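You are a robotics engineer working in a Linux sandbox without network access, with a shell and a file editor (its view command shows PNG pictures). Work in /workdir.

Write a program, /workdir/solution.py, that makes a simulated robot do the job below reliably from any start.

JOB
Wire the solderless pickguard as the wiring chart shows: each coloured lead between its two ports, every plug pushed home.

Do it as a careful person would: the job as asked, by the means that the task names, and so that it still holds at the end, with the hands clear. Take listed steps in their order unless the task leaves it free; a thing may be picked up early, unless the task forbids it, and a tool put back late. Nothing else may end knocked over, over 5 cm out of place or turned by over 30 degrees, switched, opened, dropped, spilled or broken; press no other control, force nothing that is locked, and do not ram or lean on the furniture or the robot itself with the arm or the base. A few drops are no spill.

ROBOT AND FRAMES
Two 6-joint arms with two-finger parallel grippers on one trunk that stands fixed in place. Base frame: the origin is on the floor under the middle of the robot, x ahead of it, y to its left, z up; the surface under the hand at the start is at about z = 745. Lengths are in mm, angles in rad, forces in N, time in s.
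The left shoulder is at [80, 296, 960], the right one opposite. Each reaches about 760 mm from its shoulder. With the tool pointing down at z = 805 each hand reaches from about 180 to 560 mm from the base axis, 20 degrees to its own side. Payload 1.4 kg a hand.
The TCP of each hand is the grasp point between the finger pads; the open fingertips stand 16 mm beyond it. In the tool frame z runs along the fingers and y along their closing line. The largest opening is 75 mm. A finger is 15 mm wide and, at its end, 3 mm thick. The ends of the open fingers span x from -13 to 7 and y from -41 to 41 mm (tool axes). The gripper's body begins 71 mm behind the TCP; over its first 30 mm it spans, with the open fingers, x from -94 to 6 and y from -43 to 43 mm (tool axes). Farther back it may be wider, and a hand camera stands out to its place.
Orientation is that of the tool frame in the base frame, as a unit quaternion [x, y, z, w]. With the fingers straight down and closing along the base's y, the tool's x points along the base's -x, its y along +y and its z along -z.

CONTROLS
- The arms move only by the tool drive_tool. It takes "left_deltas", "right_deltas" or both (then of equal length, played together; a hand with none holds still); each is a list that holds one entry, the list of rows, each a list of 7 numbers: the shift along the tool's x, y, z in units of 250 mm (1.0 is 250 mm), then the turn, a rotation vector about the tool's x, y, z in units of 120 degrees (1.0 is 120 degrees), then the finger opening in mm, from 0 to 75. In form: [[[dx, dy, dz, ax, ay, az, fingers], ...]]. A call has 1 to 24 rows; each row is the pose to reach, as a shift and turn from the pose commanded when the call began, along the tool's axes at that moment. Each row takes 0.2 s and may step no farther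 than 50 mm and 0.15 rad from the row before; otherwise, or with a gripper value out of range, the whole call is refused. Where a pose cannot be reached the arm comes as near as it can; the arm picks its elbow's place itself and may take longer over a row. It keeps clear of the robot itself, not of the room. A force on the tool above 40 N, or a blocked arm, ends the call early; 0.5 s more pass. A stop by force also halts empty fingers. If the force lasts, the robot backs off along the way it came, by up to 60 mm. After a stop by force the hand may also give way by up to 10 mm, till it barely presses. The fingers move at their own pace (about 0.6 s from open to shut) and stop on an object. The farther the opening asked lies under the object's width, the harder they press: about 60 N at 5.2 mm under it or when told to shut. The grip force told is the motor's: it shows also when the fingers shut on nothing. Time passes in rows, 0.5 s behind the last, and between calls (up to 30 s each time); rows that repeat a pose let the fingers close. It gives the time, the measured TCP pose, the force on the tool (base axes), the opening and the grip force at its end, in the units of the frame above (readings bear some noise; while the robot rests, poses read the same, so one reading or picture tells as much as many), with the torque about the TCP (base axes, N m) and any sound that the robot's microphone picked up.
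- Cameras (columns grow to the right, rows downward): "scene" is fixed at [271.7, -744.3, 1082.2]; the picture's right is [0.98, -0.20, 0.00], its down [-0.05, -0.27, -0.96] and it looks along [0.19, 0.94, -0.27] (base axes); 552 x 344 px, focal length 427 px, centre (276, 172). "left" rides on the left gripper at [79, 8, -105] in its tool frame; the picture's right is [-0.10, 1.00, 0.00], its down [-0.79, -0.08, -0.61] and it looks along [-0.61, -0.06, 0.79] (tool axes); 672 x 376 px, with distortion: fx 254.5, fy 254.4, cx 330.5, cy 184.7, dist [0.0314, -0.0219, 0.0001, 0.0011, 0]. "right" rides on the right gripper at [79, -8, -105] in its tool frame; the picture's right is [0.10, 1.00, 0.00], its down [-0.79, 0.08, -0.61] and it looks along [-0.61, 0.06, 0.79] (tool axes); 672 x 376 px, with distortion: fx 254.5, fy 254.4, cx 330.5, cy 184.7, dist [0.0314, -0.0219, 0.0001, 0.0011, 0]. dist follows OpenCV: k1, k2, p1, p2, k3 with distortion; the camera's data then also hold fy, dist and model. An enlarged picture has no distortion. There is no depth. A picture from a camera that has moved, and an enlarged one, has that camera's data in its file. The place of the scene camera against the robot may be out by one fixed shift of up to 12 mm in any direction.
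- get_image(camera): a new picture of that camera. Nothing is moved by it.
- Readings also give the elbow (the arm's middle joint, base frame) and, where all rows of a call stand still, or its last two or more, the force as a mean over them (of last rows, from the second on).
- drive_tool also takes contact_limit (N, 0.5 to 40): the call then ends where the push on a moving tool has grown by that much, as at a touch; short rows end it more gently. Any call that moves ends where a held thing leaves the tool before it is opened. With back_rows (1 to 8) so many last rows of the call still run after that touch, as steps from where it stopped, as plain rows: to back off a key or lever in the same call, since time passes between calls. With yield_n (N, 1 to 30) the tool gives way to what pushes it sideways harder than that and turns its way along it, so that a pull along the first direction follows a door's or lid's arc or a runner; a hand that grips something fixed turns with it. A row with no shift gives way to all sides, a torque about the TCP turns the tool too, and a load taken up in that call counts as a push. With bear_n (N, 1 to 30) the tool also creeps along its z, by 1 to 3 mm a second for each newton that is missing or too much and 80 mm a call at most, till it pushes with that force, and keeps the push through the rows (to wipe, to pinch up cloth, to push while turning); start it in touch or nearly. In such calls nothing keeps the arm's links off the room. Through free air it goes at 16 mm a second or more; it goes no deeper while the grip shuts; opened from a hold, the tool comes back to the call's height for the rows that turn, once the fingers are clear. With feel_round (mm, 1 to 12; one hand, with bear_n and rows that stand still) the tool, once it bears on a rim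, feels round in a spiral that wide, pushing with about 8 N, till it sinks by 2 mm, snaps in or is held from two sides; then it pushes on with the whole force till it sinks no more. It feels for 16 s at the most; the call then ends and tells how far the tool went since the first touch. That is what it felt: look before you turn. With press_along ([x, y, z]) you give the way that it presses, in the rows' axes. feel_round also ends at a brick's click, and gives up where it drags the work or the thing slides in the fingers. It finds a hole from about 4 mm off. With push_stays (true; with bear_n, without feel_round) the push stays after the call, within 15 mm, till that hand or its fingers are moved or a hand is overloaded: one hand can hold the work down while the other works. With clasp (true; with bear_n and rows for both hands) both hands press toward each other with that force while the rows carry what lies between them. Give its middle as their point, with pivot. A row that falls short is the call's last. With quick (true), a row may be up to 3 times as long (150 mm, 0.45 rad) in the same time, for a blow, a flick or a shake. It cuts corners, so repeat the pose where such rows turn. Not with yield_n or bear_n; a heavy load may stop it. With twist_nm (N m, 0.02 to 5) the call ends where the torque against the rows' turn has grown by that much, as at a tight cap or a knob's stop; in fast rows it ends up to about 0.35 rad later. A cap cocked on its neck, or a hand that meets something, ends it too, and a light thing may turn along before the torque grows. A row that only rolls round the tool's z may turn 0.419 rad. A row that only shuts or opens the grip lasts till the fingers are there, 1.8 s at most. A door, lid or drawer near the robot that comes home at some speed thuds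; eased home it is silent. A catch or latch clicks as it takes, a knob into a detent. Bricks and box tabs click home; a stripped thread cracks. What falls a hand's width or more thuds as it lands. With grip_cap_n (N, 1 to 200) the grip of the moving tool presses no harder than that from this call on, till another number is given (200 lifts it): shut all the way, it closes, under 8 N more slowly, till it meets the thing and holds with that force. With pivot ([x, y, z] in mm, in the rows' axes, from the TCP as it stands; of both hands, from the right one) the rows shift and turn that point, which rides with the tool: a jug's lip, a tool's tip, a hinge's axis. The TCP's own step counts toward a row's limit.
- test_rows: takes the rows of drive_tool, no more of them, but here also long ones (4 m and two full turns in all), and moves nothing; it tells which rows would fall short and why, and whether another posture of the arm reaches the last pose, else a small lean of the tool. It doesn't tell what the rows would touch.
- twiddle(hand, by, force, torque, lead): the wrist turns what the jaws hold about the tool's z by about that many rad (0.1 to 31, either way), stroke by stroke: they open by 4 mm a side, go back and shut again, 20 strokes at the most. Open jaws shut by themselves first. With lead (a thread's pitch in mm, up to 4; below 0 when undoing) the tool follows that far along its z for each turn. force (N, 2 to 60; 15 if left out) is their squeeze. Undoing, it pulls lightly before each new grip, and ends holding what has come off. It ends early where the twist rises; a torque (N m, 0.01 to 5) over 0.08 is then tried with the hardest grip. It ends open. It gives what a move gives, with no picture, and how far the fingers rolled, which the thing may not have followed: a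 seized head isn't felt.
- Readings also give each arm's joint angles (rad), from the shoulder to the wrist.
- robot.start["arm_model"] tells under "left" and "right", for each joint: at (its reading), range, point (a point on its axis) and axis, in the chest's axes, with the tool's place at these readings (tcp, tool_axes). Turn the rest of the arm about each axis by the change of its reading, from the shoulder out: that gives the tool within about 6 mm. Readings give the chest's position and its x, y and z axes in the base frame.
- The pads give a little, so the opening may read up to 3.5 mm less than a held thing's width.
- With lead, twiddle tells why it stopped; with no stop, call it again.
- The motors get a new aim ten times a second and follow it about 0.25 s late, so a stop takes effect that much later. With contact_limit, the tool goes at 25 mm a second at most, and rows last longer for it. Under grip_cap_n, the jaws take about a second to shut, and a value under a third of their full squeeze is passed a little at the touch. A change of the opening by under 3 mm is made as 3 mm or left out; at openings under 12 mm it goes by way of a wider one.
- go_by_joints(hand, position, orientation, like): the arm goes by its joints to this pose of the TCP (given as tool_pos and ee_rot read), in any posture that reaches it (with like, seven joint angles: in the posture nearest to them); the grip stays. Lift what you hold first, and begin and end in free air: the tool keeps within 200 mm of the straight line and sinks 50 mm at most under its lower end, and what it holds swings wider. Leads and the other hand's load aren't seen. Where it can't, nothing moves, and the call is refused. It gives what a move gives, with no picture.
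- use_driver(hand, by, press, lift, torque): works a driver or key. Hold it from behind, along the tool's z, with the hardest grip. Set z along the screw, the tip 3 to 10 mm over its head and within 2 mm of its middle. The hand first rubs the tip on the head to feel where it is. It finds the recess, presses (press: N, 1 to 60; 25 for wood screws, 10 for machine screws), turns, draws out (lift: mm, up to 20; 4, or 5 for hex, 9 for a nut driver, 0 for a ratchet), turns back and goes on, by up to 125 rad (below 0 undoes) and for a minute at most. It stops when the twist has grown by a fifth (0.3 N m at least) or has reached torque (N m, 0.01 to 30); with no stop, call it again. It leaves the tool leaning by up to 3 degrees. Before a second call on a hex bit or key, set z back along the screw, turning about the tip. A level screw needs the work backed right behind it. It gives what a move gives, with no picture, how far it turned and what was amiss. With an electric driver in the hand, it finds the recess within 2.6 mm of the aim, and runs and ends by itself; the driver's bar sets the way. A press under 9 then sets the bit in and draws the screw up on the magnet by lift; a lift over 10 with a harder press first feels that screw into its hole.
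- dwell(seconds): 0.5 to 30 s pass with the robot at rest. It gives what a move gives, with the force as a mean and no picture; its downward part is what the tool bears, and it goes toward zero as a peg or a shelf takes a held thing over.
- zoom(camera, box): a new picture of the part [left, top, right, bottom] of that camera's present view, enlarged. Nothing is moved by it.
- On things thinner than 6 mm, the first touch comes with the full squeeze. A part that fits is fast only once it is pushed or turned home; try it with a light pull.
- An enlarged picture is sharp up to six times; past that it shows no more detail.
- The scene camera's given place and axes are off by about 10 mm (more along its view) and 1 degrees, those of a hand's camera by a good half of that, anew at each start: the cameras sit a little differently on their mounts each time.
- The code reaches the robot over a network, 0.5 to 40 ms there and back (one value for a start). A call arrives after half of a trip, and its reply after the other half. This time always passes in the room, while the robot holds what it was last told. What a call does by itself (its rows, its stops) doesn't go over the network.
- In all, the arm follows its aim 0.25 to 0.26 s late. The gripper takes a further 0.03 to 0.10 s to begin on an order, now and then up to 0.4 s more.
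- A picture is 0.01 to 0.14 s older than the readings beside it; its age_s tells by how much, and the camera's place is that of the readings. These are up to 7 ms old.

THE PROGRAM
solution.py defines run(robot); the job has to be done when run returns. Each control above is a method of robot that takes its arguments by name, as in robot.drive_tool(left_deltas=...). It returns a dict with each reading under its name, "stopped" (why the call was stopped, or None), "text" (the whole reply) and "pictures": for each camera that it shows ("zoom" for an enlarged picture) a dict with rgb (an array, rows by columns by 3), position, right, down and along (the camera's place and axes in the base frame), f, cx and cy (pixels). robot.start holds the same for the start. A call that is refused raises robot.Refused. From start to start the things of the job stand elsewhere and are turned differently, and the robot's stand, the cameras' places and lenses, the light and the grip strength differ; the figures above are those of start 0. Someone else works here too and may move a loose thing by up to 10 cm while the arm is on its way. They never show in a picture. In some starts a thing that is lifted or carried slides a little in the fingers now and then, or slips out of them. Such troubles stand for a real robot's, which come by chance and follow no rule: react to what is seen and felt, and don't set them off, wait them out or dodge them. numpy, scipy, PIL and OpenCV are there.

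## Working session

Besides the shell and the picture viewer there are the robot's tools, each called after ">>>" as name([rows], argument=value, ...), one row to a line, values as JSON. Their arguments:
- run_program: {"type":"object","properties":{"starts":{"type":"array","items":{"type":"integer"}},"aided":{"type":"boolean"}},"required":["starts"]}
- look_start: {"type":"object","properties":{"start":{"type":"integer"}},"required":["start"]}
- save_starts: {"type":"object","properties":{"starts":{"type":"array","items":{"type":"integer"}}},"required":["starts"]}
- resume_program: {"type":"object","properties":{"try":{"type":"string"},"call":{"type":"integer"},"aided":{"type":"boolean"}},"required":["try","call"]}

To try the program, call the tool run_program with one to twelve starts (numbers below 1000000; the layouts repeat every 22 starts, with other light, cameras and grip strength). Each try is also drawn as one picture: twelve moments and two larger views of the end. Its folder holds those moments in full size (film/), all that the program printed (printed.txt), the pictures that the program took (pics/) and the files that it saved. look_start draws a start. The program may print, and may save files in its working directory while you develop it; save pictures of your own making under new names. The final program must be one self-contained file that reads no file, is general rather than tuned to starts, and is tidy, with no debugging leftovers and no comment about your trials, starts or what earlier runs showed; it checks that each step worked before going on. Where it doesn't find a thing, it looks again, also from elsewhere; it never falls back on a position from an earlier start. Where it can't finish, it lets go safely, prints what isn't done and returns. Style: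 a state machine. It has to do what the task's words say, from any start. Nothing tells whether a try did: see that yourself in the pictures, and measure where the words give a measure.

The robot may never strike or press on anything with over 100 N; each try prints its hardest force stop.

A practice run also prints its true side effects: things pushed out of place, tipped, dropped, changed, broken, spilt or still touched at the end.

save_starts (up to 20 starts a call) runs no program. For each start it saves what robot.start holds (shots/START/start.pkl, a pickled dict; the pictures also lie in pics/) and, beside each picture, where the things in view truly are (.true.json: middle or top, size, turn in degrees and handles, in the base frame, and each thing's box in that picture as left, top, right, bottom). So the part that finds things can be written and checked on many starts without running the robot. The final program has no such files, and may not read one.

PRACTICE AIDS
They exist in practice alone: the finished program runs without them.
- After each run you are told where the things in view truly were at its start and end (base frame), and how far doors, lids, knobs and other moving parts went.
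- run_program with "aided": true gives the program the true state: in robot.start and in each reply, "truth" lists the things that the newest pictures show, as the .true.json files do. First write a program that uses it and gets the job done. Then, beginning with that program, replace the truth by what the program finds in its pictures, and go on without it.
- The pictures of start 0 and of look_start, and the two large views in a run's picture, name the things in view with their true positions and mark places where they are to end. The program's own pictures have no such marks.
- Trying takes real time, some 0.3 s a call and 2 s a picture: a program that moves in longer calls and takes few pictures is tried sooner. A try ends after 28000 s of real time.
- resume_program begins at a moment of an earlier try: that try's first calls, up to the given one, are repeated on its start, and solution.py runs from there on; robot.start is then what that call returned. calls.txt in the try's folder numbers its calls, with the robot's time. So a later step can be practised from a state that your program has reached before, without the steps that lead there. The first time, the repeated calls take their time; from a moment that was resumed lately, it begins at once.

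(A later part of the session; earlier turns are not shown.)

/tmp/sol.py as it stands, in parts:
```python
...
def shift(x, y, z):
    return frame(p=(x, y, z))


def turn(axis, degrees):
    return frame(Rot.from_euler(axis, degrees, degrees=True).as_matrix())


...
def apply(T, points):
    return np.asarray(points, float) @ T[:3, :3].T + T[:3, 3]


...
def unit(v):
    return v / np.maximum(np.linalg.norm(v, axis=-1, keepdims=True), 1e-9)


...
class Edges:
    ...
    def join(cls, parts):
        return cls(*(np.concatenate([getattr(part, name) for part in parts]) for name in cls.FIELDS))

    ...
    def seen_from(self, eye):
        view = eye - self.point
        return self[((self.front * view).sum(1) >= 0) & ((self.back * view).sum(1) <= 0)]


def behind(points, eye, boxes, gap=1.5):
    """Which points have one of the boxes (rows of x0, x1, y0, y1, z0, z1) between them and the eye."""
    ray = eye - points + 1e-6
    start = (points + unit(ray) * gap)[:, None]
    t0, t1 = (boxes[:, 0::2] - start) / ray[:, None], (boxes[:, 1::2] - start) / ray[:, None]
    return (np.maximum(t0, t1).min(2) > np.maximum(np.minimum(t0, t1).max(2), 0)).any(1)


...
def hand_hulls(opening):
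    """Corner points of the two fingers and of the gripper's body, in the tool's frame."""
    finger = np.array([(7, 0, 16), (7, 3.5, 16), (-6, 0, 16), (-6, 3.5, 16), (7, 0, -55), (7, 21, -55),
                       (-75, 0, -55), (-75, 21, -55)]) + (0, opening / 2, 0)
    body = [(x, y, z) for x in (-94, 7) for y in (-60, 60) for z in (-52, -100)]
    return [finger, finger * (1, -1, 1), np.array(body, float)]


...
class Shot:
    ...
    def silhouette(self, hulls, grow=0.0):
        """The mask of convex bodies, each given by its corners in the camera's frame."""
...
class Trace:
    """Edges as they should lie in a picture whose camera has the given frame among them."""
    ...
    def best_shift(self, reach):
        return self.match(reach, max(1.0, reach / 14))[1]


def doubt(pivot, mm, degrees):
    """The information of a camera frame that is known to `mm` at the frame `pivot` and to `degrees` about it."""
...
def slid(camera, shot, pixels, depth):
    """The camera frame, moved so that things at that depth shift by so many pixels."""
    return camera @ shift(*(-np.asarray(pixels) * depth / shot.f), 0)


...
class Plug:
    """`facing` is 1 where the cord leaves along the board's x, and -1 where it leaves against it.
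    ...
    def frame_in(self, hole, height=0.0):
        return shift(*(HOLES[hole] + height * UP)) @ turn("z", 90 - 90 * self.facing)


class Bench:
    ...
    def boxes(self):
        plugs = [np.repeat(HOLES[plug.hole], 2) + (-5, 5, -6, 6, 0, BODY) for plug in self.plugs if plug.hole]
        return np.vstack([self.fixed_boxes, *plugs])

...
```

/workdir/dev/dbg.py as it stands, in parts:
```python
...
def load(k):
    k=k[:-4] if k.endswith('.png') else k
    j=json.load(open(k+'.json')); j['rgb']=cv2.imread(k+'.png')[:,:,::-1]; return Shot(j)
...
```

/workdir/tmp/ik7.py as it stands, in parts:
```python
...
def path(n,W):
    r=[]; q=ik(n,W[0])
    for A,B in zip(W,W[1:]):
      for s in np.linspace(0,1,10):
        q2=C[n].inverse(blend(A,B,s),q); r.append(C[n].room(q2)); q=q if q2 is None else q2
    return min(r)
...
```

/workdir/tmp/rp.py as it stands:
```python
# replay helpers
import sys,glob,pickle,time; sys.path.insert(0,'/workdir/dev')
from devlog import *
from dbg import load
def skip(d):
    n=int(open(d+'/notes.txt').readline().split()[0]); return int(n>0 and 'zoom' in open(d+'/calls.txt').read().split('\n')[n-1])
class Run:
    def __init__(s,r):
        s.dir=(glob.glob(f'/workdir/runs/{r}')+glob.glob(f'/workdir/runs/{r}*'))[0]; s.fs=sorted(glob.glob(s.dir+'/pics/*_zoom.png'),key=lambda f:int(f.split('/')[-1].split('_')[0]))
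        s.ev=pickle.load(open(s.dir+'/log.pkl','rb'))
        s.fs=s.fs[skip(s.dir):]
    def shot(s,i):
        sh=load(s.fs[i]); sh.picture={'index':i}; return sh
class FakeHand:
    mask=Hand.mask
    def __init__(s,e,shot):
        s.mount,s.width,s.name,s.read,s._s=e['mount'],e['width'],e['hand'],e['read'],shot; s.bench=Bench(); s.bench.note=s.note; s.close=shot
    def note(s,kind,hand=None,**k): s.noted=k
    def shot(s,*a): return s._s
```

View /workdir/tmp/m.png

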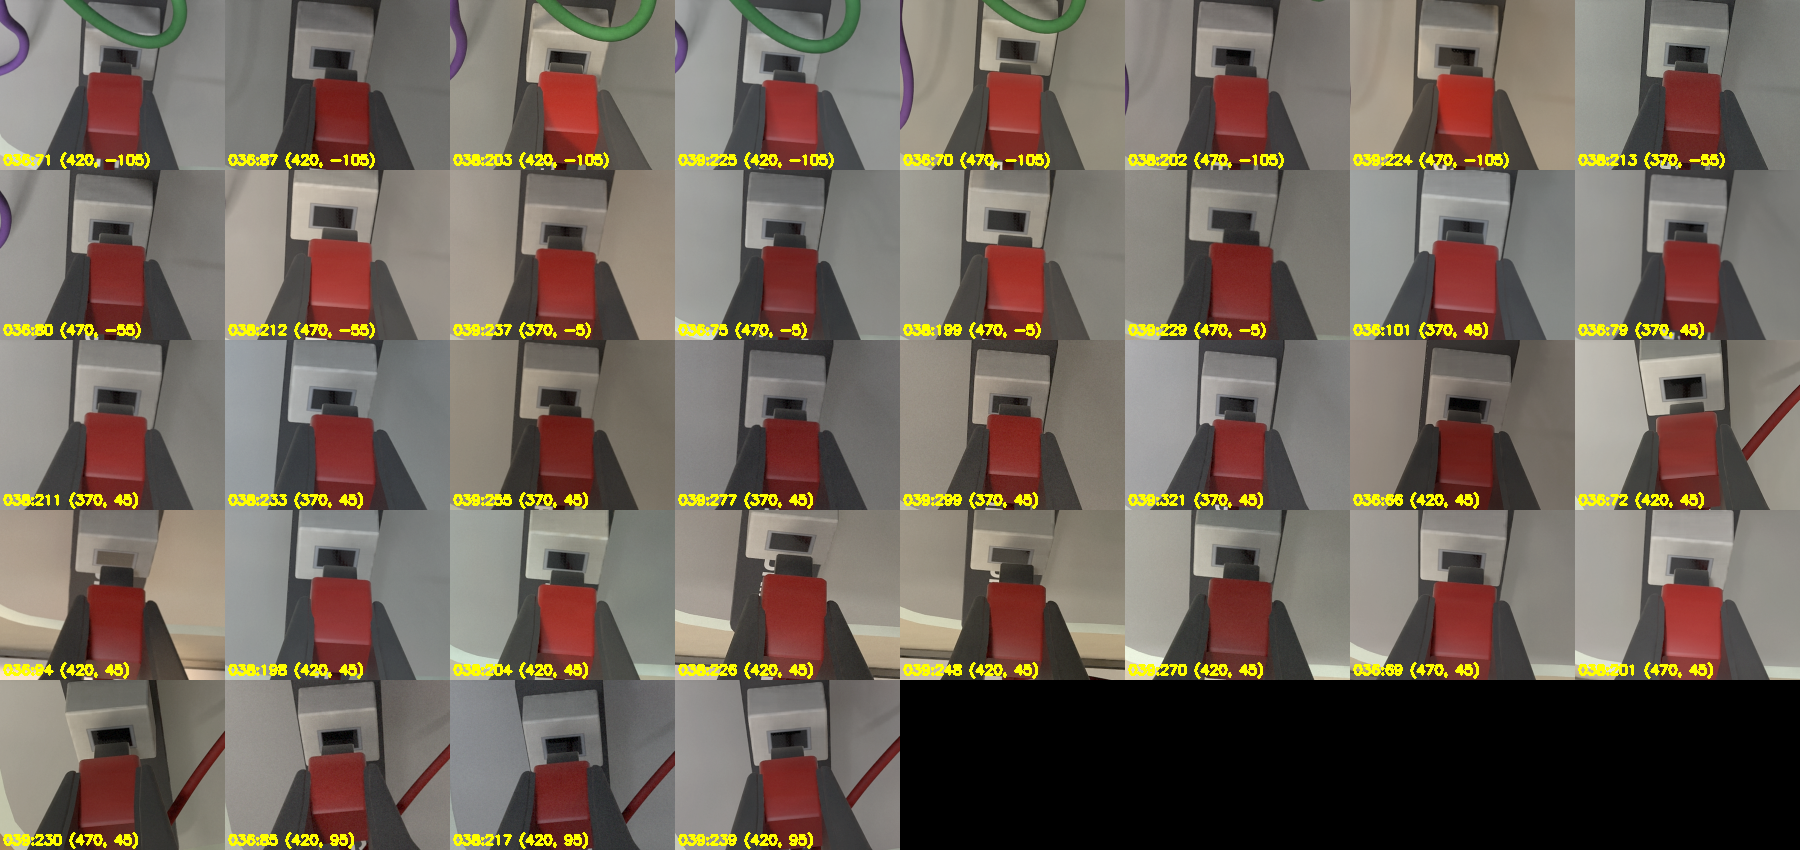

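```bash
cd /workdir/tmp; cat > ts.py <<'EOF'
import os
from rp import *
def fits_for(shot,plug,camera):
    out=[]
    for k,(var,mm,deg) in enumerate([(np.eye(4),(0.05,0.3,1.5),(1,0.3,2))]+[(shift(0,0,2)@turn('x',t),(0.3,0.7,1.0),(3,1,3)) for t in(-5,5)]):
        prior=inv(plug.frame_in(plug.hole)@var)@camera
        out.append(Fit([shot],standing_plug,prior,doubt(inv(prior),mm,deg),(14,10,6,4,3,2,2)))
    return out
rows=[]
for run in sys.argv[1:]:
    for d in sorted(glob.glob(f'/workdir/runs/{run}_start*')):
        if not os.path.exists(d+'/log.pkl'): continue
        R=Run(os.path.basename(d))
        for e in R.ev:
            if e['kind']=='standing' and e['plug'][2] in PORTS and e['pose'][2,3]<150 and e['pics']:
                s=R.shot(e['pics'][0]); s.covered=s.silhouette([apply(inv(e['mount']),h) for h in hand_hulls(e['width'])],1.2*s.f/145)
                camera=e['frame']@e['camera']; p=Plug(*e['plug'])
                fs=fits_for(s,p,camera); res=[]
                for f in fs:
                    F=camera@inv(f.camera); res.append((f.share,F[2,3],np.degrees(F[1,2]),f.good))
                rows.append((os.path.basename(d),e['pics'][0],e['plug'],res))
pickle.dump(rows,open('ts.pkl','wb'))
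print(len(rows))
for d,i,p,res in rows:
    b=max(res,key=lambda r:r[3])
    if b[1]>57.6 or abs(b[2])>2.5: print(d,i,p,' | '.join('%.2f z%.1f t%.1f'%r[:3] for r in res))
EOF
time python ts.py 036 037 038 039
```

```text
208
036_start66 284 ('green', 1, 'VOLUME TONE') 0.58 z57.0 t0.1 | 0.31 z58.0 t5.9 | 0.76 z57.8 t0.1
036_start69 72 ('yellow', 1, 'VOLUME IN') 0.79 z57.7 t0.1 | 0.92 z58.3 t0.2 | 0.92 z58.3 t0.1
036_start70 157 ('black', 1, 'BRIDGE') 0.52 z57.6 t3.4 | 0.40 z57.2 t4.0 | 0.55 z57.0 t-0.2
036_start70 233 ('purple', 1, 'VOLUME IN') 0.69 z56.9 t-0.1 | 0.75 z57.7 t-0.3 | 0.75 z57.5 t-0.3
036_start71 52 ('orange', 1, 'JACK SIG') 0.59 z57.4 t-0.6 | 0.64 z57.8 t-0.5 | 0.59 z57.6 t-0.7
036_start71 119 ('black', 1, 'BRIDGE') 0.48 z58.0 t3.6 | 0.47 z58.1 t4.0 | 0.57 z57.8 t-0.8
036_start71 171 ('purple', 1, 'VOLUME TONE') 0.78 z57.8 t-0.2 | 0.38 z57.8 t1.9 | 0.77 z57.9 t-0.4
036_start71 233 ('green', 1, 'VOLUME TONE') 0.54 z56.9 t0.3 | 0.26 z58.3 t1.1 | 0.76 z57.8 t-0.1
036_start71 366 ('blue', 1, 'VOLUME IN') 0.46 z55.3 t-4.0 | 0.14 z61.4 t-2.9 | 0.82 z59.7 t-4.9
036_start72 190 ('white', 1, 'NECK') 0.69 z57.1 t-0.5 | 0.73 z57.8 t-0.4 | 0.41 z57.8 t-4.7
036_start80 354 ('red', 1, 'BRIDGE') 0.40 z57.5 t4.1 | 0.46 z58.0 t4.2 | 0.75 z57.9 t-0.4
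036_start85 294 ('green', 1, 'VOLUME TONE') 0.54 z56.3 t-0.5 | 0.68 z57.7 t-0.5 | 0.23 z59.8 t-0.5
036_start87 149 ('black', 1, 'JACK SIG') 0.43 z57.3 t-1.0 | 0.57 z57.9 t-1.8 | 0.52 z57.5 t-2.0
036_start94 118 ('white', 1, 'NECK') 0.34 z58.4 t-0.2 | 0.44 z58.4 t4.5 | 0.26 z58.0 t1.8
038_start198 163 ('black', 1, 'VOLUME OUT') 0.77 z57.5 t-0.3 | 0.80 z57.9 t-0.4 | 0.79 z57.6 t-0.4
038_start199 287 ('blue', 1, 'VOLUME IN') 0.77 z57.3 t0.2 | 0.77 z57.8 t0.1 | 0.78 z57.6 t0.1
038_start199 299 ('red', 1, 'BRIDGE') 0.65 z57.8 t-0.5 | 0.48 z58.1 t2.7 | 0.72 z58.2 t-1.0
038_start199 302 ('orange', 1, 'TREBLE OUT') 0.82 z58.2 t-0.1 | 0.78 z58.6 t-0.1 | 0.79 z58.6 t-0.1
038_start202 80 ('orange', 1, 'JACK SIG') 0.61 z57.0 t0.4 | 0.72 z57.8 t-0.6 | 0.59 z57.3 t-0.9
038_start202 308 ('purple', 1, 'VOLUME OUT') 0.73 z57.6 t-0.1 | 0.73 z58.0 t-0.2 | 0.75 z57.8 t-0.2
038_start203 47 ('orange', 1, 'JACK SIG') 0.60 z58.3 t0.0 | 0.75 z58.6 t0.2 | 0.62 z58.5 t0.1
038_start203 97 ('black', 1, 'JACK SIG') 0.56 z57.8 t-0.0 | 0.40 z58.4 t-2.4 | 0.37 z57.9 t-2.5
038_start203 110 ('black', 1, 'BRIDGE') 0.72 z57.2 t0.1 | 0.83 z57.7 t-0.1 | 0.82 z57.6 t-0.1
038_start203 336 ('red', 1, 'BRIDGE') 0.84 z57.5 t-0.0 | 0.88 z58.0 t-0.1 | 0.85 z57.9 t-0.1
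038_start204 38 ('white', 1, 'BRIDGE') 0.80 z57.4 t-0.5 | 0.88 z57.9 t-0.5 | 0.83 z57.6 t-0.5
038_start233 276 ('purple', 1, 'JACK SIG') 0.54 z57.2 t-1.7 | 0.71 z59.1 t-1.4 | 0.68 z58.1 t-1.3
039_start224 122 ('black', 1, 'BRIDGE') 0.42 z56.6 t3.7 | 0.45 z56.8 t4.0 | 0.33 z58.3 t-0.3
039_start224 217 ('purple', 1, 'BRIDGE') 0.60 z56.9 t-0.3 | 0.46 z57.8 t4.1 | 0.79 z57.7 t-0.4
039_start224 229 ('purple', 1, 'VOLUME IN') 0.68 z57.1 t0.0 | 0.80 z57.8 t-0.1 | 0.50 z60.6 t-0.1
039_start225 148 ('purple', 1, 'VOLUME TONE') 0.63 z57.4 t0.0 | 0.71 z57.9 t-0.0 | 0.72 z57.9 t-0.1
039_start225 328 ('blue', 1, 'VOLUME IN') 0.40 z58.6 t-3.0 | 0.23 z58.8 t0.4 | 0.85 z59.0 t-6.6
039_start225 334 ('blue', 1, 'VOLUME IN') 0.49 z60.8 t-6.0 | 0.15 z62.6 t11.0 | 0.88 z58.9 t-6.3
039_start225 358 ('blue', 1, 'VOLUME IN') 0.36 z56.1 t-2.6 | 0.34 z60.2 t2.2 | 0.82 z59.9 t-3.6
039_start225 361 ('red', 1, 'BRIDGE') 0.53 z57.2 t-0.1 | 0.58 z57.9 t-0.2 | 0.58 z57.8 t-0.2
039_start225 364 ('green', 1, 'VOLUME TONE') 0.66 z57.1 t0.0 | 0.71 z57.6 t0.0 | 0.68 z57.4 t-0.0
039_start229 298 ('green', 1, 'VOLUME TONE') 0.39 z58.1 t3.1 | 0.45 z58.4 t3.5 | 0.70 z58.4 t-0.5
039_start229 300 ('green', 1, 'VOLUME TONE') 0.51 z57.4 t0.1 | 0.48 z57.9 t3.2 | 0.68 z58.0 t-0.4
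039_start229 330 ('white', 1, 'NECK') 0.80 z57.3 t-0.4 | 0.82 z57.8 t-0.3 | 0.41 z58.0 t-5.4
039_start229 333 ('white', 1, 'SELECTOR N') 0.77 z57.2 t-0.3 | 0.78 z58.2 t0.0 | 0.78 z57.7 t-0.1
039_start230 117 ('red', 1, 'VOLUME OUT') 0.70 z58.3 t-0.1 | 0.71 z58.4 t0.1 | 0.71 z58.5 t0.1
039_start230 140 ('red', 1, 'SELECTOR B') 0.72 z57.8 t-0.2 | 0.71 z58.1 t-0.0 | 0.73 z58.2 t-0.1
039_start230 328 ('green', 1, 'VOLUME TONE') 0.59 z57.4 t-0.4 | 0.69 z57.9 t-0.3 | 0.70 z57.9 t-0.5
039_start248 278 ('yellow', 1, 'MIDDLE') 0.56 z57.1 t-0.6 | 0.63 z57.7 t-0.9 | 0.43 z57.7 t2.4
039_start255 316 ('white', 1, 'SELECTOR N') 0.70 z57.4 t-0.2 | 0.75 z57.9 t-0.2 | 0.77 z57.8 t-0.2
039_start277 275 ('purple', 1, 'JACK SIG') 0.35 z60.5 t-5.5 | 0.09 z59.4 t-1.1 | 0.66 z59.4 t-10.4
039_start277 277 ('purple', 1, 'JACK SIG') 0.68 z59.7 t-8.6 | 0.07 z59.3 t2.8 | 0.69 z59.0 t-10.6
039_start277 279 ('purple', 1, 'JACK SIG') 0.65 z59.6 t-9.0 | 0.08 z60.3 t-3.5 | 0.69 z59.0 t-10.6
039_start277 303 ('green', 1, 'VOLUME TONE') 0.64 z56.8 t-0.5 | 0.74 z57.7 t-0.3 | 0.77 z57.6 t-0.4
039_start321 270 ('blue', 1, 'VOLUME IN') 0.77 z57.3 t0.1 | 0.78 z57.9 t-0.1 | 0.78 z57.8 t-0.1
real	0m9.605s
user	0m9.201s
sys	0m0.249s
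```

```bash
cd /workdir/tmp; sed -i 's/for k,(var,mm,deg) in enumerate.*/for var,mm,deg in [(shift(0,0,abs(t)*0.3)@turn("x",t),(0.1,0.5,1.5),(2,0.5,2)) for t in(0,-5,5)]:/; s/b\[1\]>57.6/b[1]>57.8/' ts.py; python ts.py 036 037 038 039; python - <<'EOF'
import pickle,numpy as np
rows=pickle.load(open('ts.pkl','rb'))
b=np.array([max(r[3],key=lambda r:r[3]) for r in rows])
print(np.percentile(b[:,0],(1,5,25,50)),np.percentile(b[:,1],(1,5,25,50,75,90,95)))
EOF
RUN=038 GAMMA=.7 python mo.py 3 0.75 0 233:272,276 199:302 203:47 039_start229:298 039_start230:117
```

```text
208
036_start70 217 ('purple', 1, 'BRIDGE') 0.46 z57.2 t2.8 | 0.45 z57.2 t2.9 | 0.46 z57.4 t2.7
036_start71 119 ('black', 1, 'BRIDGE') 0.49 z58.0 t3.8 | 0.47 z57.8 t4.1 | 0.53 z57.6 t-0.9
036_start71 366 ('blue', 1, 'VOLUME IN') 0.45 z55.4 t-4.6 | 0.19 z61.4 t-0.4 | 0.82 z59.7 t-4.9
036_start94 118 ('white', 1, 'NECK') 0.29 z58.2 t1.3 | 0.42 z58.2 t4.5 | 0.34 z58.0 t-0.4
038_start199 299 ('red', 1, 'BRIDGE') 0.72 z58.0 t-0.8 | 0.47 z57.9 t2.8 | 0.72 z57.9 t-1.0
038_start199 302 ('orange', 1, 'TREBLE OUT') 0.84 z58.3 t-0.1 | 0.80 z58.4 t0.0 | 0.83 z58.4 t-0.1
038_start203 47 ('orange', 1, 'JACK SIG') 0.60 z58.3 t0.0 | 0.60 z58.3 t0.1 | 0.41 z58.4 t-3.4
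038_start203 97 ('black', 1, 'JACK SIG') 0.35 z57.8 t-2.8 | 0.58 z57.9 t0.1 | 0.36 z57.7 t-3.2
038_start233 276 ('purple', 1, 'JACK SIG') 0.70 z59.1 t-1.4 | 0.71 z59.2 t-1.3 | 0.57 z59.2 t-2.7
039_start225 328 ('blue', 1, 'VOLUME IN') 0.40 z58.6 t-3.4 | 0.18 z58.9 t4.1 | 0.82 z58.8 t-6.6
039_start225 334 ('blue', 1, 'VOLUME IN') 0.32 z61.4 t-3.4 | 0.22 z60.2 t-2.3 | 0.85 z58.7 t-6.3
039_start225 358 ('blue', 1, 'VOLUME IN') 0.38 z56.2 t-3.2 | 0.30 z60.4 t2.8 | 0.80 z60.2 t-3.7
039_start229 298 ('green', 1, 'VOLUME TONE') 0.42 z58.2 t3.6 | 0.41 z58.0 t3.8 | 0.63 z58.0 t-0.6
039_start230 117 ('red', 1, 'VOLUME OUT') 0.71 z58.3 t0.0 | 0.70 z58.3 t0.1 | 0.73 z58.4 t-0.1
039_start230 140 ('red', 1, 'SELECTOR B') 0.73 z57.9 t-0.1 | 0.70 z57.9 t-0.0 | 0.73 z57.9 t-0.3
039_start277 275 ('purple', 1, 'JACK SIG') 0.20 z58.9 t-4.5 | 0.11 z59.2 t2.9 | 0.64 z60.5 t-9.9
039_start277 277 ('purple', 1, 'JACK SIG') 0.51 z57.9 t-9.6 | 0.08 z59.2 t2.9 | 0.64 z60.1 t-10.0
039_start277 279 ('purple', 1, 'JACK SIG') 0.39 z59.5 t-3.7 | 0.18 z59.0 t2.4 | 0.60 z59.9 t-9.9
[0.46446927 0.53268156 0.6424581  0.73011932] [55.99089067 56.36662664 56.65870385 57.02012725 57.20452324 57.60952609
 58.25476666]
```

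View /workdir/tmp/m.png

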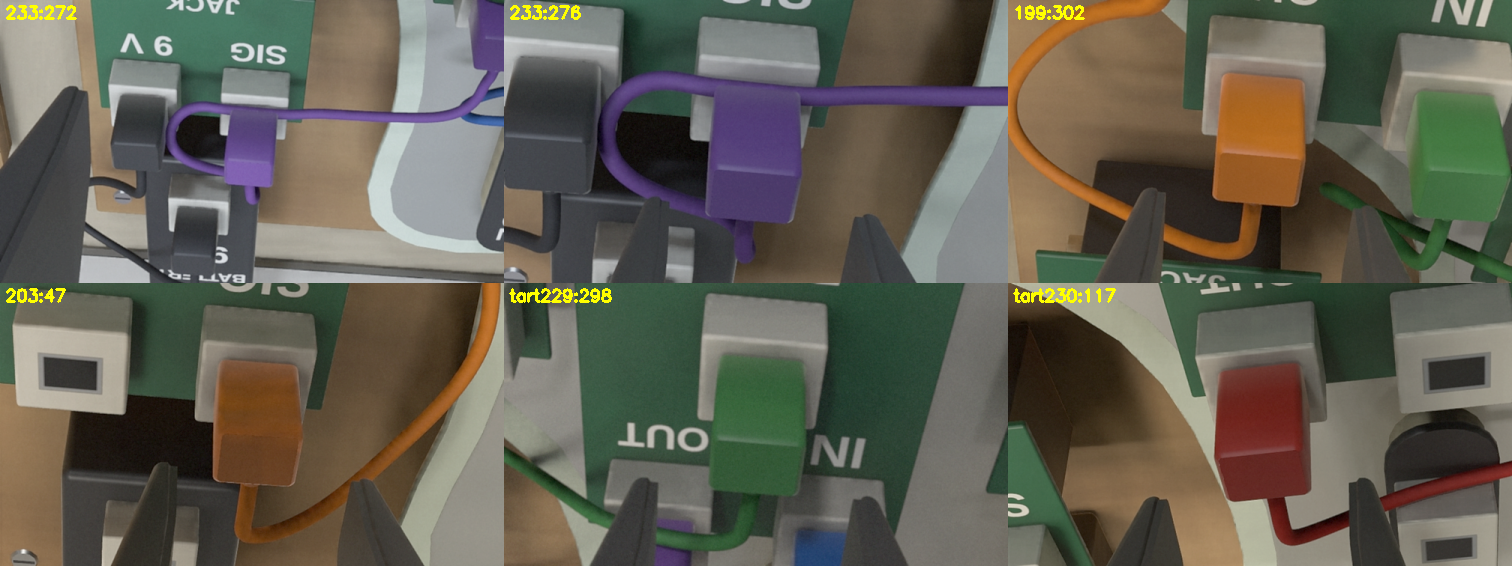

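```bash
cd /workdir/tmp; cat > ts2.py <<'EOF'
import os
from rp import *
def best_fit(shot,plug,camera):
    out=[]
    for t in (0,-5,5):
        prior=inv(plug.frame_in(plug.hole,abs(t)*0.3)@turn('x',t))@camera
        out.append(Fit([shot],standing_plug,prior,doubt(inv(prior),(0.1,0.5,1.5),(2,0.5,2)),(14,10,6,4,3,2,2)))
    f=max(out,key=lambda f:f.good); F=camera@inv(f.camera)
    return f.share,F[2,3],np.degrees(F[1,2]),F[1,3]-HOLES[plug.hole][1],f.count
rows=[]
for run in sys.argv[1:]:
    for d in sorted(glob.glob(f'/workdir/runs/{run}_start*')):
        if not os.path.exists(d+'/log.pkl'): continue
        R=Run(os.path.basename(d))
        for e in R.ev:
            if e['kind']=='standing' and e['plug'][2] in PORTS and e['pics']:
                s=R.shot(e['pics'][0]); s.covered=s.silhouette([apply(inv(e['mount']),h) for h in hand_hulls(e['width'])],1.2*s.f/145)
                camera=e['frame']@e['camera']; p=Plug(*e['plug'])
                b=Bench(); b.plugs=[Plug(*q) for q in e['plugs'] if q[2]]
                def edges(eye):
                    E=b.fixed_edges.seen_from(eye); E=E[np.linalg.norm(E.point-HOLES[p.hole],axis=1)<70]
                    return E[~behind(E.surface+0.2*unit(E.out),eye,b.boxes())]
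                info=doubt(inv(camera)@shift(*HOLES[p.hole]),0.7,0.2)
                tr=Trace(s,edges(camera[:3,3]),camera); depth=apply(inv(camera),HOLES[p.hole])[2]
                start=slid(camera,s,tr.best_shift(2.5*s.f/depth),depth)
                f=Fit([s],edges,camera,info,(5,4,3,2,2),start)
                mv=apply(camera@inv(f.camera),HOLES[p.hole])-HOLES[p.hole]
                rows.append((os.path.basename(d),e['pics'][0],e['plug'],e['pose'][2,3]>150,best_fit(s,p,camera),best_fit(s,p,f.camera),f.share,f.count,mv))
pickle.dump(rows,open('ts2.pkl','wb'))
EOF
time python ts2.py 036 037 038 039; cat > ts3.py <<'EOF'
import pickle,numpy as np
np.set_printoptions(precision=2,suppress=True,linewidth=200)
rows=pickle.load(open('ts2.pkl','rb'))
for far in (0,1):
    for k in (4,5):
        b=np.array([r[k] for r in rows if r[3]==far and r[k][0]>.36 and r[k][4]>50])
        print('far' if far else 'near','old' if k==4 else 'new',len(b),'share',np.percentile(b[:,0],(1,5,25,50)),'z',np.percentile(b[:,1],(1,5,25,50,75,90,95,98)),'y',np.percentile(abs(b[:,3]),(50,90,98)))
for r in rows:
    s,z,t,y,n=r[5]
    if s>.36 and n>50 and z+abs(t)*0.1>57.9: print(r[0],r[1],r[2],'far' if r[3] else 'near',np.array(r[4]),np.array(r[5]),'%.2f %d'%r[6:8],r[8])
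EOF
python ts3.py
```

```text
near old 208 share [0.46 0.53 0.64 0.73] z [55.99 56.37 56.66 57.02 57.2  57.61 58.25 59.64] y [0.13 0.47 0.91]
near new 207 share [0.47 0.53 0.64 0.72] z [56.12 56.2  56.51 56.82 57.08 57.23 57.39 58.4 ] y [0.14 0.29 0.51]
far old 843 share [0.43 0.52 0.65 0.72] z [55.06 55.65 56.32 56.8  57.1  57.36 57.62 58.59] y [0.12 0.44 1.33]
far new 843 share [0.43 0.51 0.64 0.72] z [55.26 55.44 56.35 56.73 57.02 57.23 57.35 57.56] y [0.13 0.35 0.61]
036_start71 349 ('blue', 1, 'VOLUME IN') far [  0.74  58.15  -4.2   -0.71 179.  ] [  0.74  58.98  -3.95  -0.37 179.  ] 0.52 143 [-0.   -0.33 -0.69]
036_start71 358 ('black', 1, 'BATTERY') far [  0.55  57.36   3.9   -0.72 179.  ] [  0.58  57.75   1.78  -0.41 179.  ] 0.61 80 [ 0.06 -0.16  0.44]
036_start71 366 ('blue', 1, 'VOLUME IN') near [  0.82  59.71  -4.94  -0.53 179.  ] [  0.82  58.22  -4.81  -0.34 179.  ] 0.44 115 [ 0.03 -0.2   1.45]
036_start94 111 ('yellow', 1, 'MIDDLE') far [  0.57  57.94   6.67  -1.39 179.  ] [  0.51  57.89   5.87  -1.23 179.  ] 0.62 111 [-0.12 -0.07 -0.14]
038_start233 272 ('purple', 1, 'JACK SIG') far [  0.78  59.19  -1.24   0.07 179.  ] [  0.78  58.87  -1.26   0.16 179.  ] 0.56 122 [ 0.26 -0.08  0.1 ]
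038_start233 276 ('purple', 1, 'JACK SIG') near [  0.71  59.17  -1.31  -0.04 179.  ] [  0.7   59.06  -1.31  -0.06 179.  ] 0.42 72 [ 0.06  0.04 -0.04]
039_start225 311 ('blue', 1, 'VOLUME IN') far [  0.84  58.58  -6.06  -0.5  179.  ] [  0.79  58.7   -5.74  -0.46 179.  ] 0.52 139 [ 0.53 -0.24 -0.59]
039_start225 328 ('blue', 1, 'VOLUME IN') near [  0.82  58.79  -6.61  -0.51 179.  ] [  0.84  58.4   -6.51  -0.35 179.  ] 0.39 87 [-0.24 -0.18  0.6 ]
039_start225 334 ('blue', 1, 'VOLUME IN') near [  0.85  58.66  -6.33  -0.62 162.  ] [  0.88  58.32  -6.25  -0.4  162.  ] 0.43 89 [-0.3  -0.25  0.59]
039_start225 341 ('blue', 1, 'VOLUME IN') far [  0.85  58.89  -2.73  -0.52 179.  ] [  0.83  58.89  -2.49  -0.43 179.  ] 0.59 140 [ 0.33 -0.2  -0.31]
039_start225 358 ('blue', 1, 'VOLUME IN') near [  0.8   60.18  -3.67  -0.68 162.  ] [  0.86  58.39  -3.4   -0.52 162.  ] 0.44 85 [ 0.21 -0.18  1.55]
039_start230 320 ('black', 1, 'BATTERY') far [  0.67  57.11  -0.53   0.11 179.  ] [  0.65  58.03   1.19  -0.21 179.  ] 0.63 70 [-0.16 -0.07 -0.11]
039_start255 306 ('orange', 1, 'BASS') far [  0.64  57.32   0.22   0.03 179.  ] [  0.67  57.91   0.24   0.17 179.  ] 0.47 66 [-0.18 -0.07 -0.08]
039_start277 262 ('orange', 1, 'BASS') far [  0.66  57.66   0.25   0.03 179.  ] [  0.67  58.23   0.18   0.2  179.  ] 0.48 67 [-0.22 -0.11 -0.27]
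039_start277 268 ('purple', 1, 'JACK SIG') far [  0.63  58.39  -9.73  -0.58 179.  ] [  0.54  57.88  -9.1   -0.48 179.  ] 0.50 114 [ 0.17 -0.16  0.21]
039_start277 275 ('purple', 1, 'JACK SIG') near [  0.64  60.5   -9.9   -0.87 179.  ] [  0.64  59.89  -9.95  -0.94 179.  ] 0.51 70 [0.31 0.09 0.31]
039_start277 277 ('purple', 1, 'JACK SIG') near [  0.64  60.09  -9.95  -0.86 179.  ] [  0.68  59.81  -9.93  -0.94 162.  ] 0.43 88 [-0.18  0.07  0.5 ]
039_start277 279 ('purple', 1, 'JACK SIG') near [  0.6   59.91  -9.89  -0.87 179.  ] [  0.6   59.42  -9.78  -0.89 179.  ] 0.47 70 [-0.15  0.01  0.35]
real	2m28.661s
user	2m23.609s
sys	0m2.334s
```

```bash
cd /workdir; grep -h -B3 -A1 "rocked" runs/03[6-9]_start*/notes.txt | grep -E "push|rocked|drive" | cut -c1-170 | head -90; grep -h -i "force" runs/03[89]_start{199,224}/notes.txt | grep drive | cut -c1-400
```

```text
147 t198.6 r      push depth=23 force=24.1 snapped=False
148 t200.5 r drive ['heard: snap'] None F [-6.  -3.7 17.9] w 10.8
148 t200.5 r      rocked force=16.9 snapped=True
149 t201.6 r      push depth=27 force=22.1 snapped=True
449 t600.8 l      push depth=19 force=25.2 snapped=False
450 t602.5 l      rocked force=22.8 snapped=False
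242 t329.2 r      push depth=23 force=23.3 snapped=False
243 t330.9 r drive ['heard: snap'] None F [-5.6 -3.9 17.5] w 10.8
243 t330.9 r      rocked force=17.2 snapped=True
244 t331.9 r      push depth=27 force=22.6 snapped=True
434 t585.2 r      push depth=23 force=26.6 snapped=False
435 t587.3 r      rocked force=27.6 snapped=False
511 t687.2 r      push depth=19 force=23.2 snapped=False
512 t689.2 r      rocked force=24.4 snapped=False
449 t574.1 r      push depth=19 force=26.9 snapped=False
450 t575.8 r      rocked force=24.6 snapped=False
76 t96.6 l      push depth=23 force=25.3 snapped=False
77 t98.3 l drive ['heard: snap'] None F [-3.5  4.2 17.3] w 10.8
77 t98.3 l      rocked force=17.4 snapped=True
78 t99.5 l      push depth=27 force=21.2 snapped=True
200 t260.4 l      push depth=27 force=25.5 snapped=False
201 t262.1 l drive ['heard: snap'] None F [-3.8  4.5 19.9] w 10.4
201 t262.1 l      rocked force=19.8 snapped=True
201 t262.1 l      push depth=27 force=19.8 snapped=True
297 t379.9 r      push depth=15 force=26.6 snapped=False
298 t381.9 r      rocked force=26.1 snapped=False
381 t489.3 l      push depth=23 force=25.1 snapped=False
382 t491.2 l      rocked force=26.7 snapped=False
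800 t1033.2 r      push depth=15 force=26.5 snapped=False
801 t1034.9 r      rocked force=25.0 snapped=False
55 t71.9 l      push depth=15 force=25.5 snapped=False
56 t73.8 l      rocked force=25.3 snapped=False
85 t109.3 r      push depth=27 force=24.8 snapped=False
86 t111.2 r      rocked force=25.1 snapped=False
98 t125.1 r      push depth=27 force=25.1 snapped=False
99 t127.1 r      rocked force=23.3 snapped=False
111 t141.0 r      push depth=27 force=25.5 snapped=False
112 t142.8 r      rocked force=24.8 snapped=False
127 t159.1 r      push depth=27 force=25.3 snapped=False
128 t161.1 r      rocked force=25.3 snapped=False
139 t174.1 r      push depth=23 force=23.4 snapped=False
140 t176.0 r      rocked force=21.1 snapped=False
151 t188.7 r      push depth=23 force=23.5 snapped=False
152 t190.6 r      rocked force=22.9 snapped=False
164 t204.3 r      push depth=27 force=24.6 snapped=False
165 t206.1 r      rocked force=26.0 snapped=False
180 t222.7 r      push depth=27 force=25.1 snapped=False
181 t224.4 r      rocked force=25.8 snapped=False
196 t241.1 r      push depth=27 force=25.3 snapped=False
197 t243.1 r      rocked force=24.7 snapped=False
220 t273.4 r      push depth=27 force=23.2 snapped=False
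221 t275.1 r      rocked force=23.1 snapped=False
236 t290.8 r      push depth=27 force=25.2 snapped=False
237 t292.7 r      rocked force=25.2 snapped=False
256 t312.4 r      push depth=31 force=25.4 snapped=False
257 t314.3 r      rocked force=26.2 snapped=False
272 t330.5 r      push depth=27 force=25.8 snapped=False
273 t332.5 r      rocked force=24.7 snapped=False
291 t350.8 r      push depth=27 force=26.7 snapped=False
292 t352.7 r      rocked force=26.4 snapped=False
306 t367.8 r      push depth=23 force=23.9 snapped=False
307 t369.5 r      rocked force=23.9 snapped=False
322 t385.4 r      push depth=27 force=25.2 snapped=False
323 t387.1 r      rocked force=25.7 snapped=False
334 t399.9 r      push depth=23 force=23.0 snapped=False
335 t401.8 r      rocked force=22.5 snapped=False
365 t442.1 r      push depth=23 force=24.8 snapped=False
366 t444.0 r      rocked force=24.7 snapped=False
376 t455.6 r      push depth=19 force=25.0 snapped=False
377 t457.4 r      rocked force=25.5 snapped=False
408 t498.5 r      push depth=23 force=26.8 snapped=False
409 t500.2 r      rocked force=25.7 snapped=False
420 t512.7 r      push depth=23 force=25.9 snapped=False
421 t514.6 r      rocked force=25.2 snapped=False
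433 t528.0 r      push depth=27 force=26.0 snapped=False
434 t529.7 r      rocked force=25.9 snapped=False
448 t544.8 r      push depth=23 force=26.3 snapped=False
449 t546.5 r      rocked force=27.0 snapped=False
463 t561.7 r      push depth=23 force=25.6 snapped=False
464 t563.4 r      rocked force=26.1 snapped=False
474 t574.7 r      push depth=19 force=25.1 snapped=False
475 t576.4 r      rocked force=24.5 snapped=False
486 t588.6 r      push depth=23 force=26.3 snapped=False
487 t590.6 r      rocked force=26.0 snapped=False
497 t601.9 r      push depth=19 force=23.3 snapped=False
498 t603.8 r      rocked force=23.1 snapped=False
509 t616.5 r      push depth=23 force=27.2 snapped=False
510 t618.2 r      rocked force=26.3 snapped=False
668 t847.5 r      push depth=23 force=23.1 snapped=False
669 t849.2 r      rocked force=21.1 snapped=False
137 t196.1 l drive ['heard: snap', 'stopped in row 3 (left hand): the force on the tool passed its limit at 40 N (the readings are from after the stop); the commanded pose is now the measured one'] stopped in row 3 (left hand): the force on the tool passed its limit at 40 N (the readings are from after the stop); the commanded pose is now the measured one F [ 0.2 -0.9  4.4] w 10.6
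884 t1171.7 l drive ['heard: snap', 'stopped in row 3 (left hand): the force on the tool passed its limit at 40 N (the readings are from after the stop); the commanded pose is now the measured one'] stopped in row 3 (left hand): the force on the tool passed its limit at 40 N (the readings are from after the stop); the commanded pose is now the measured one F [-2.3  1.1  2.2] w 10.9
```

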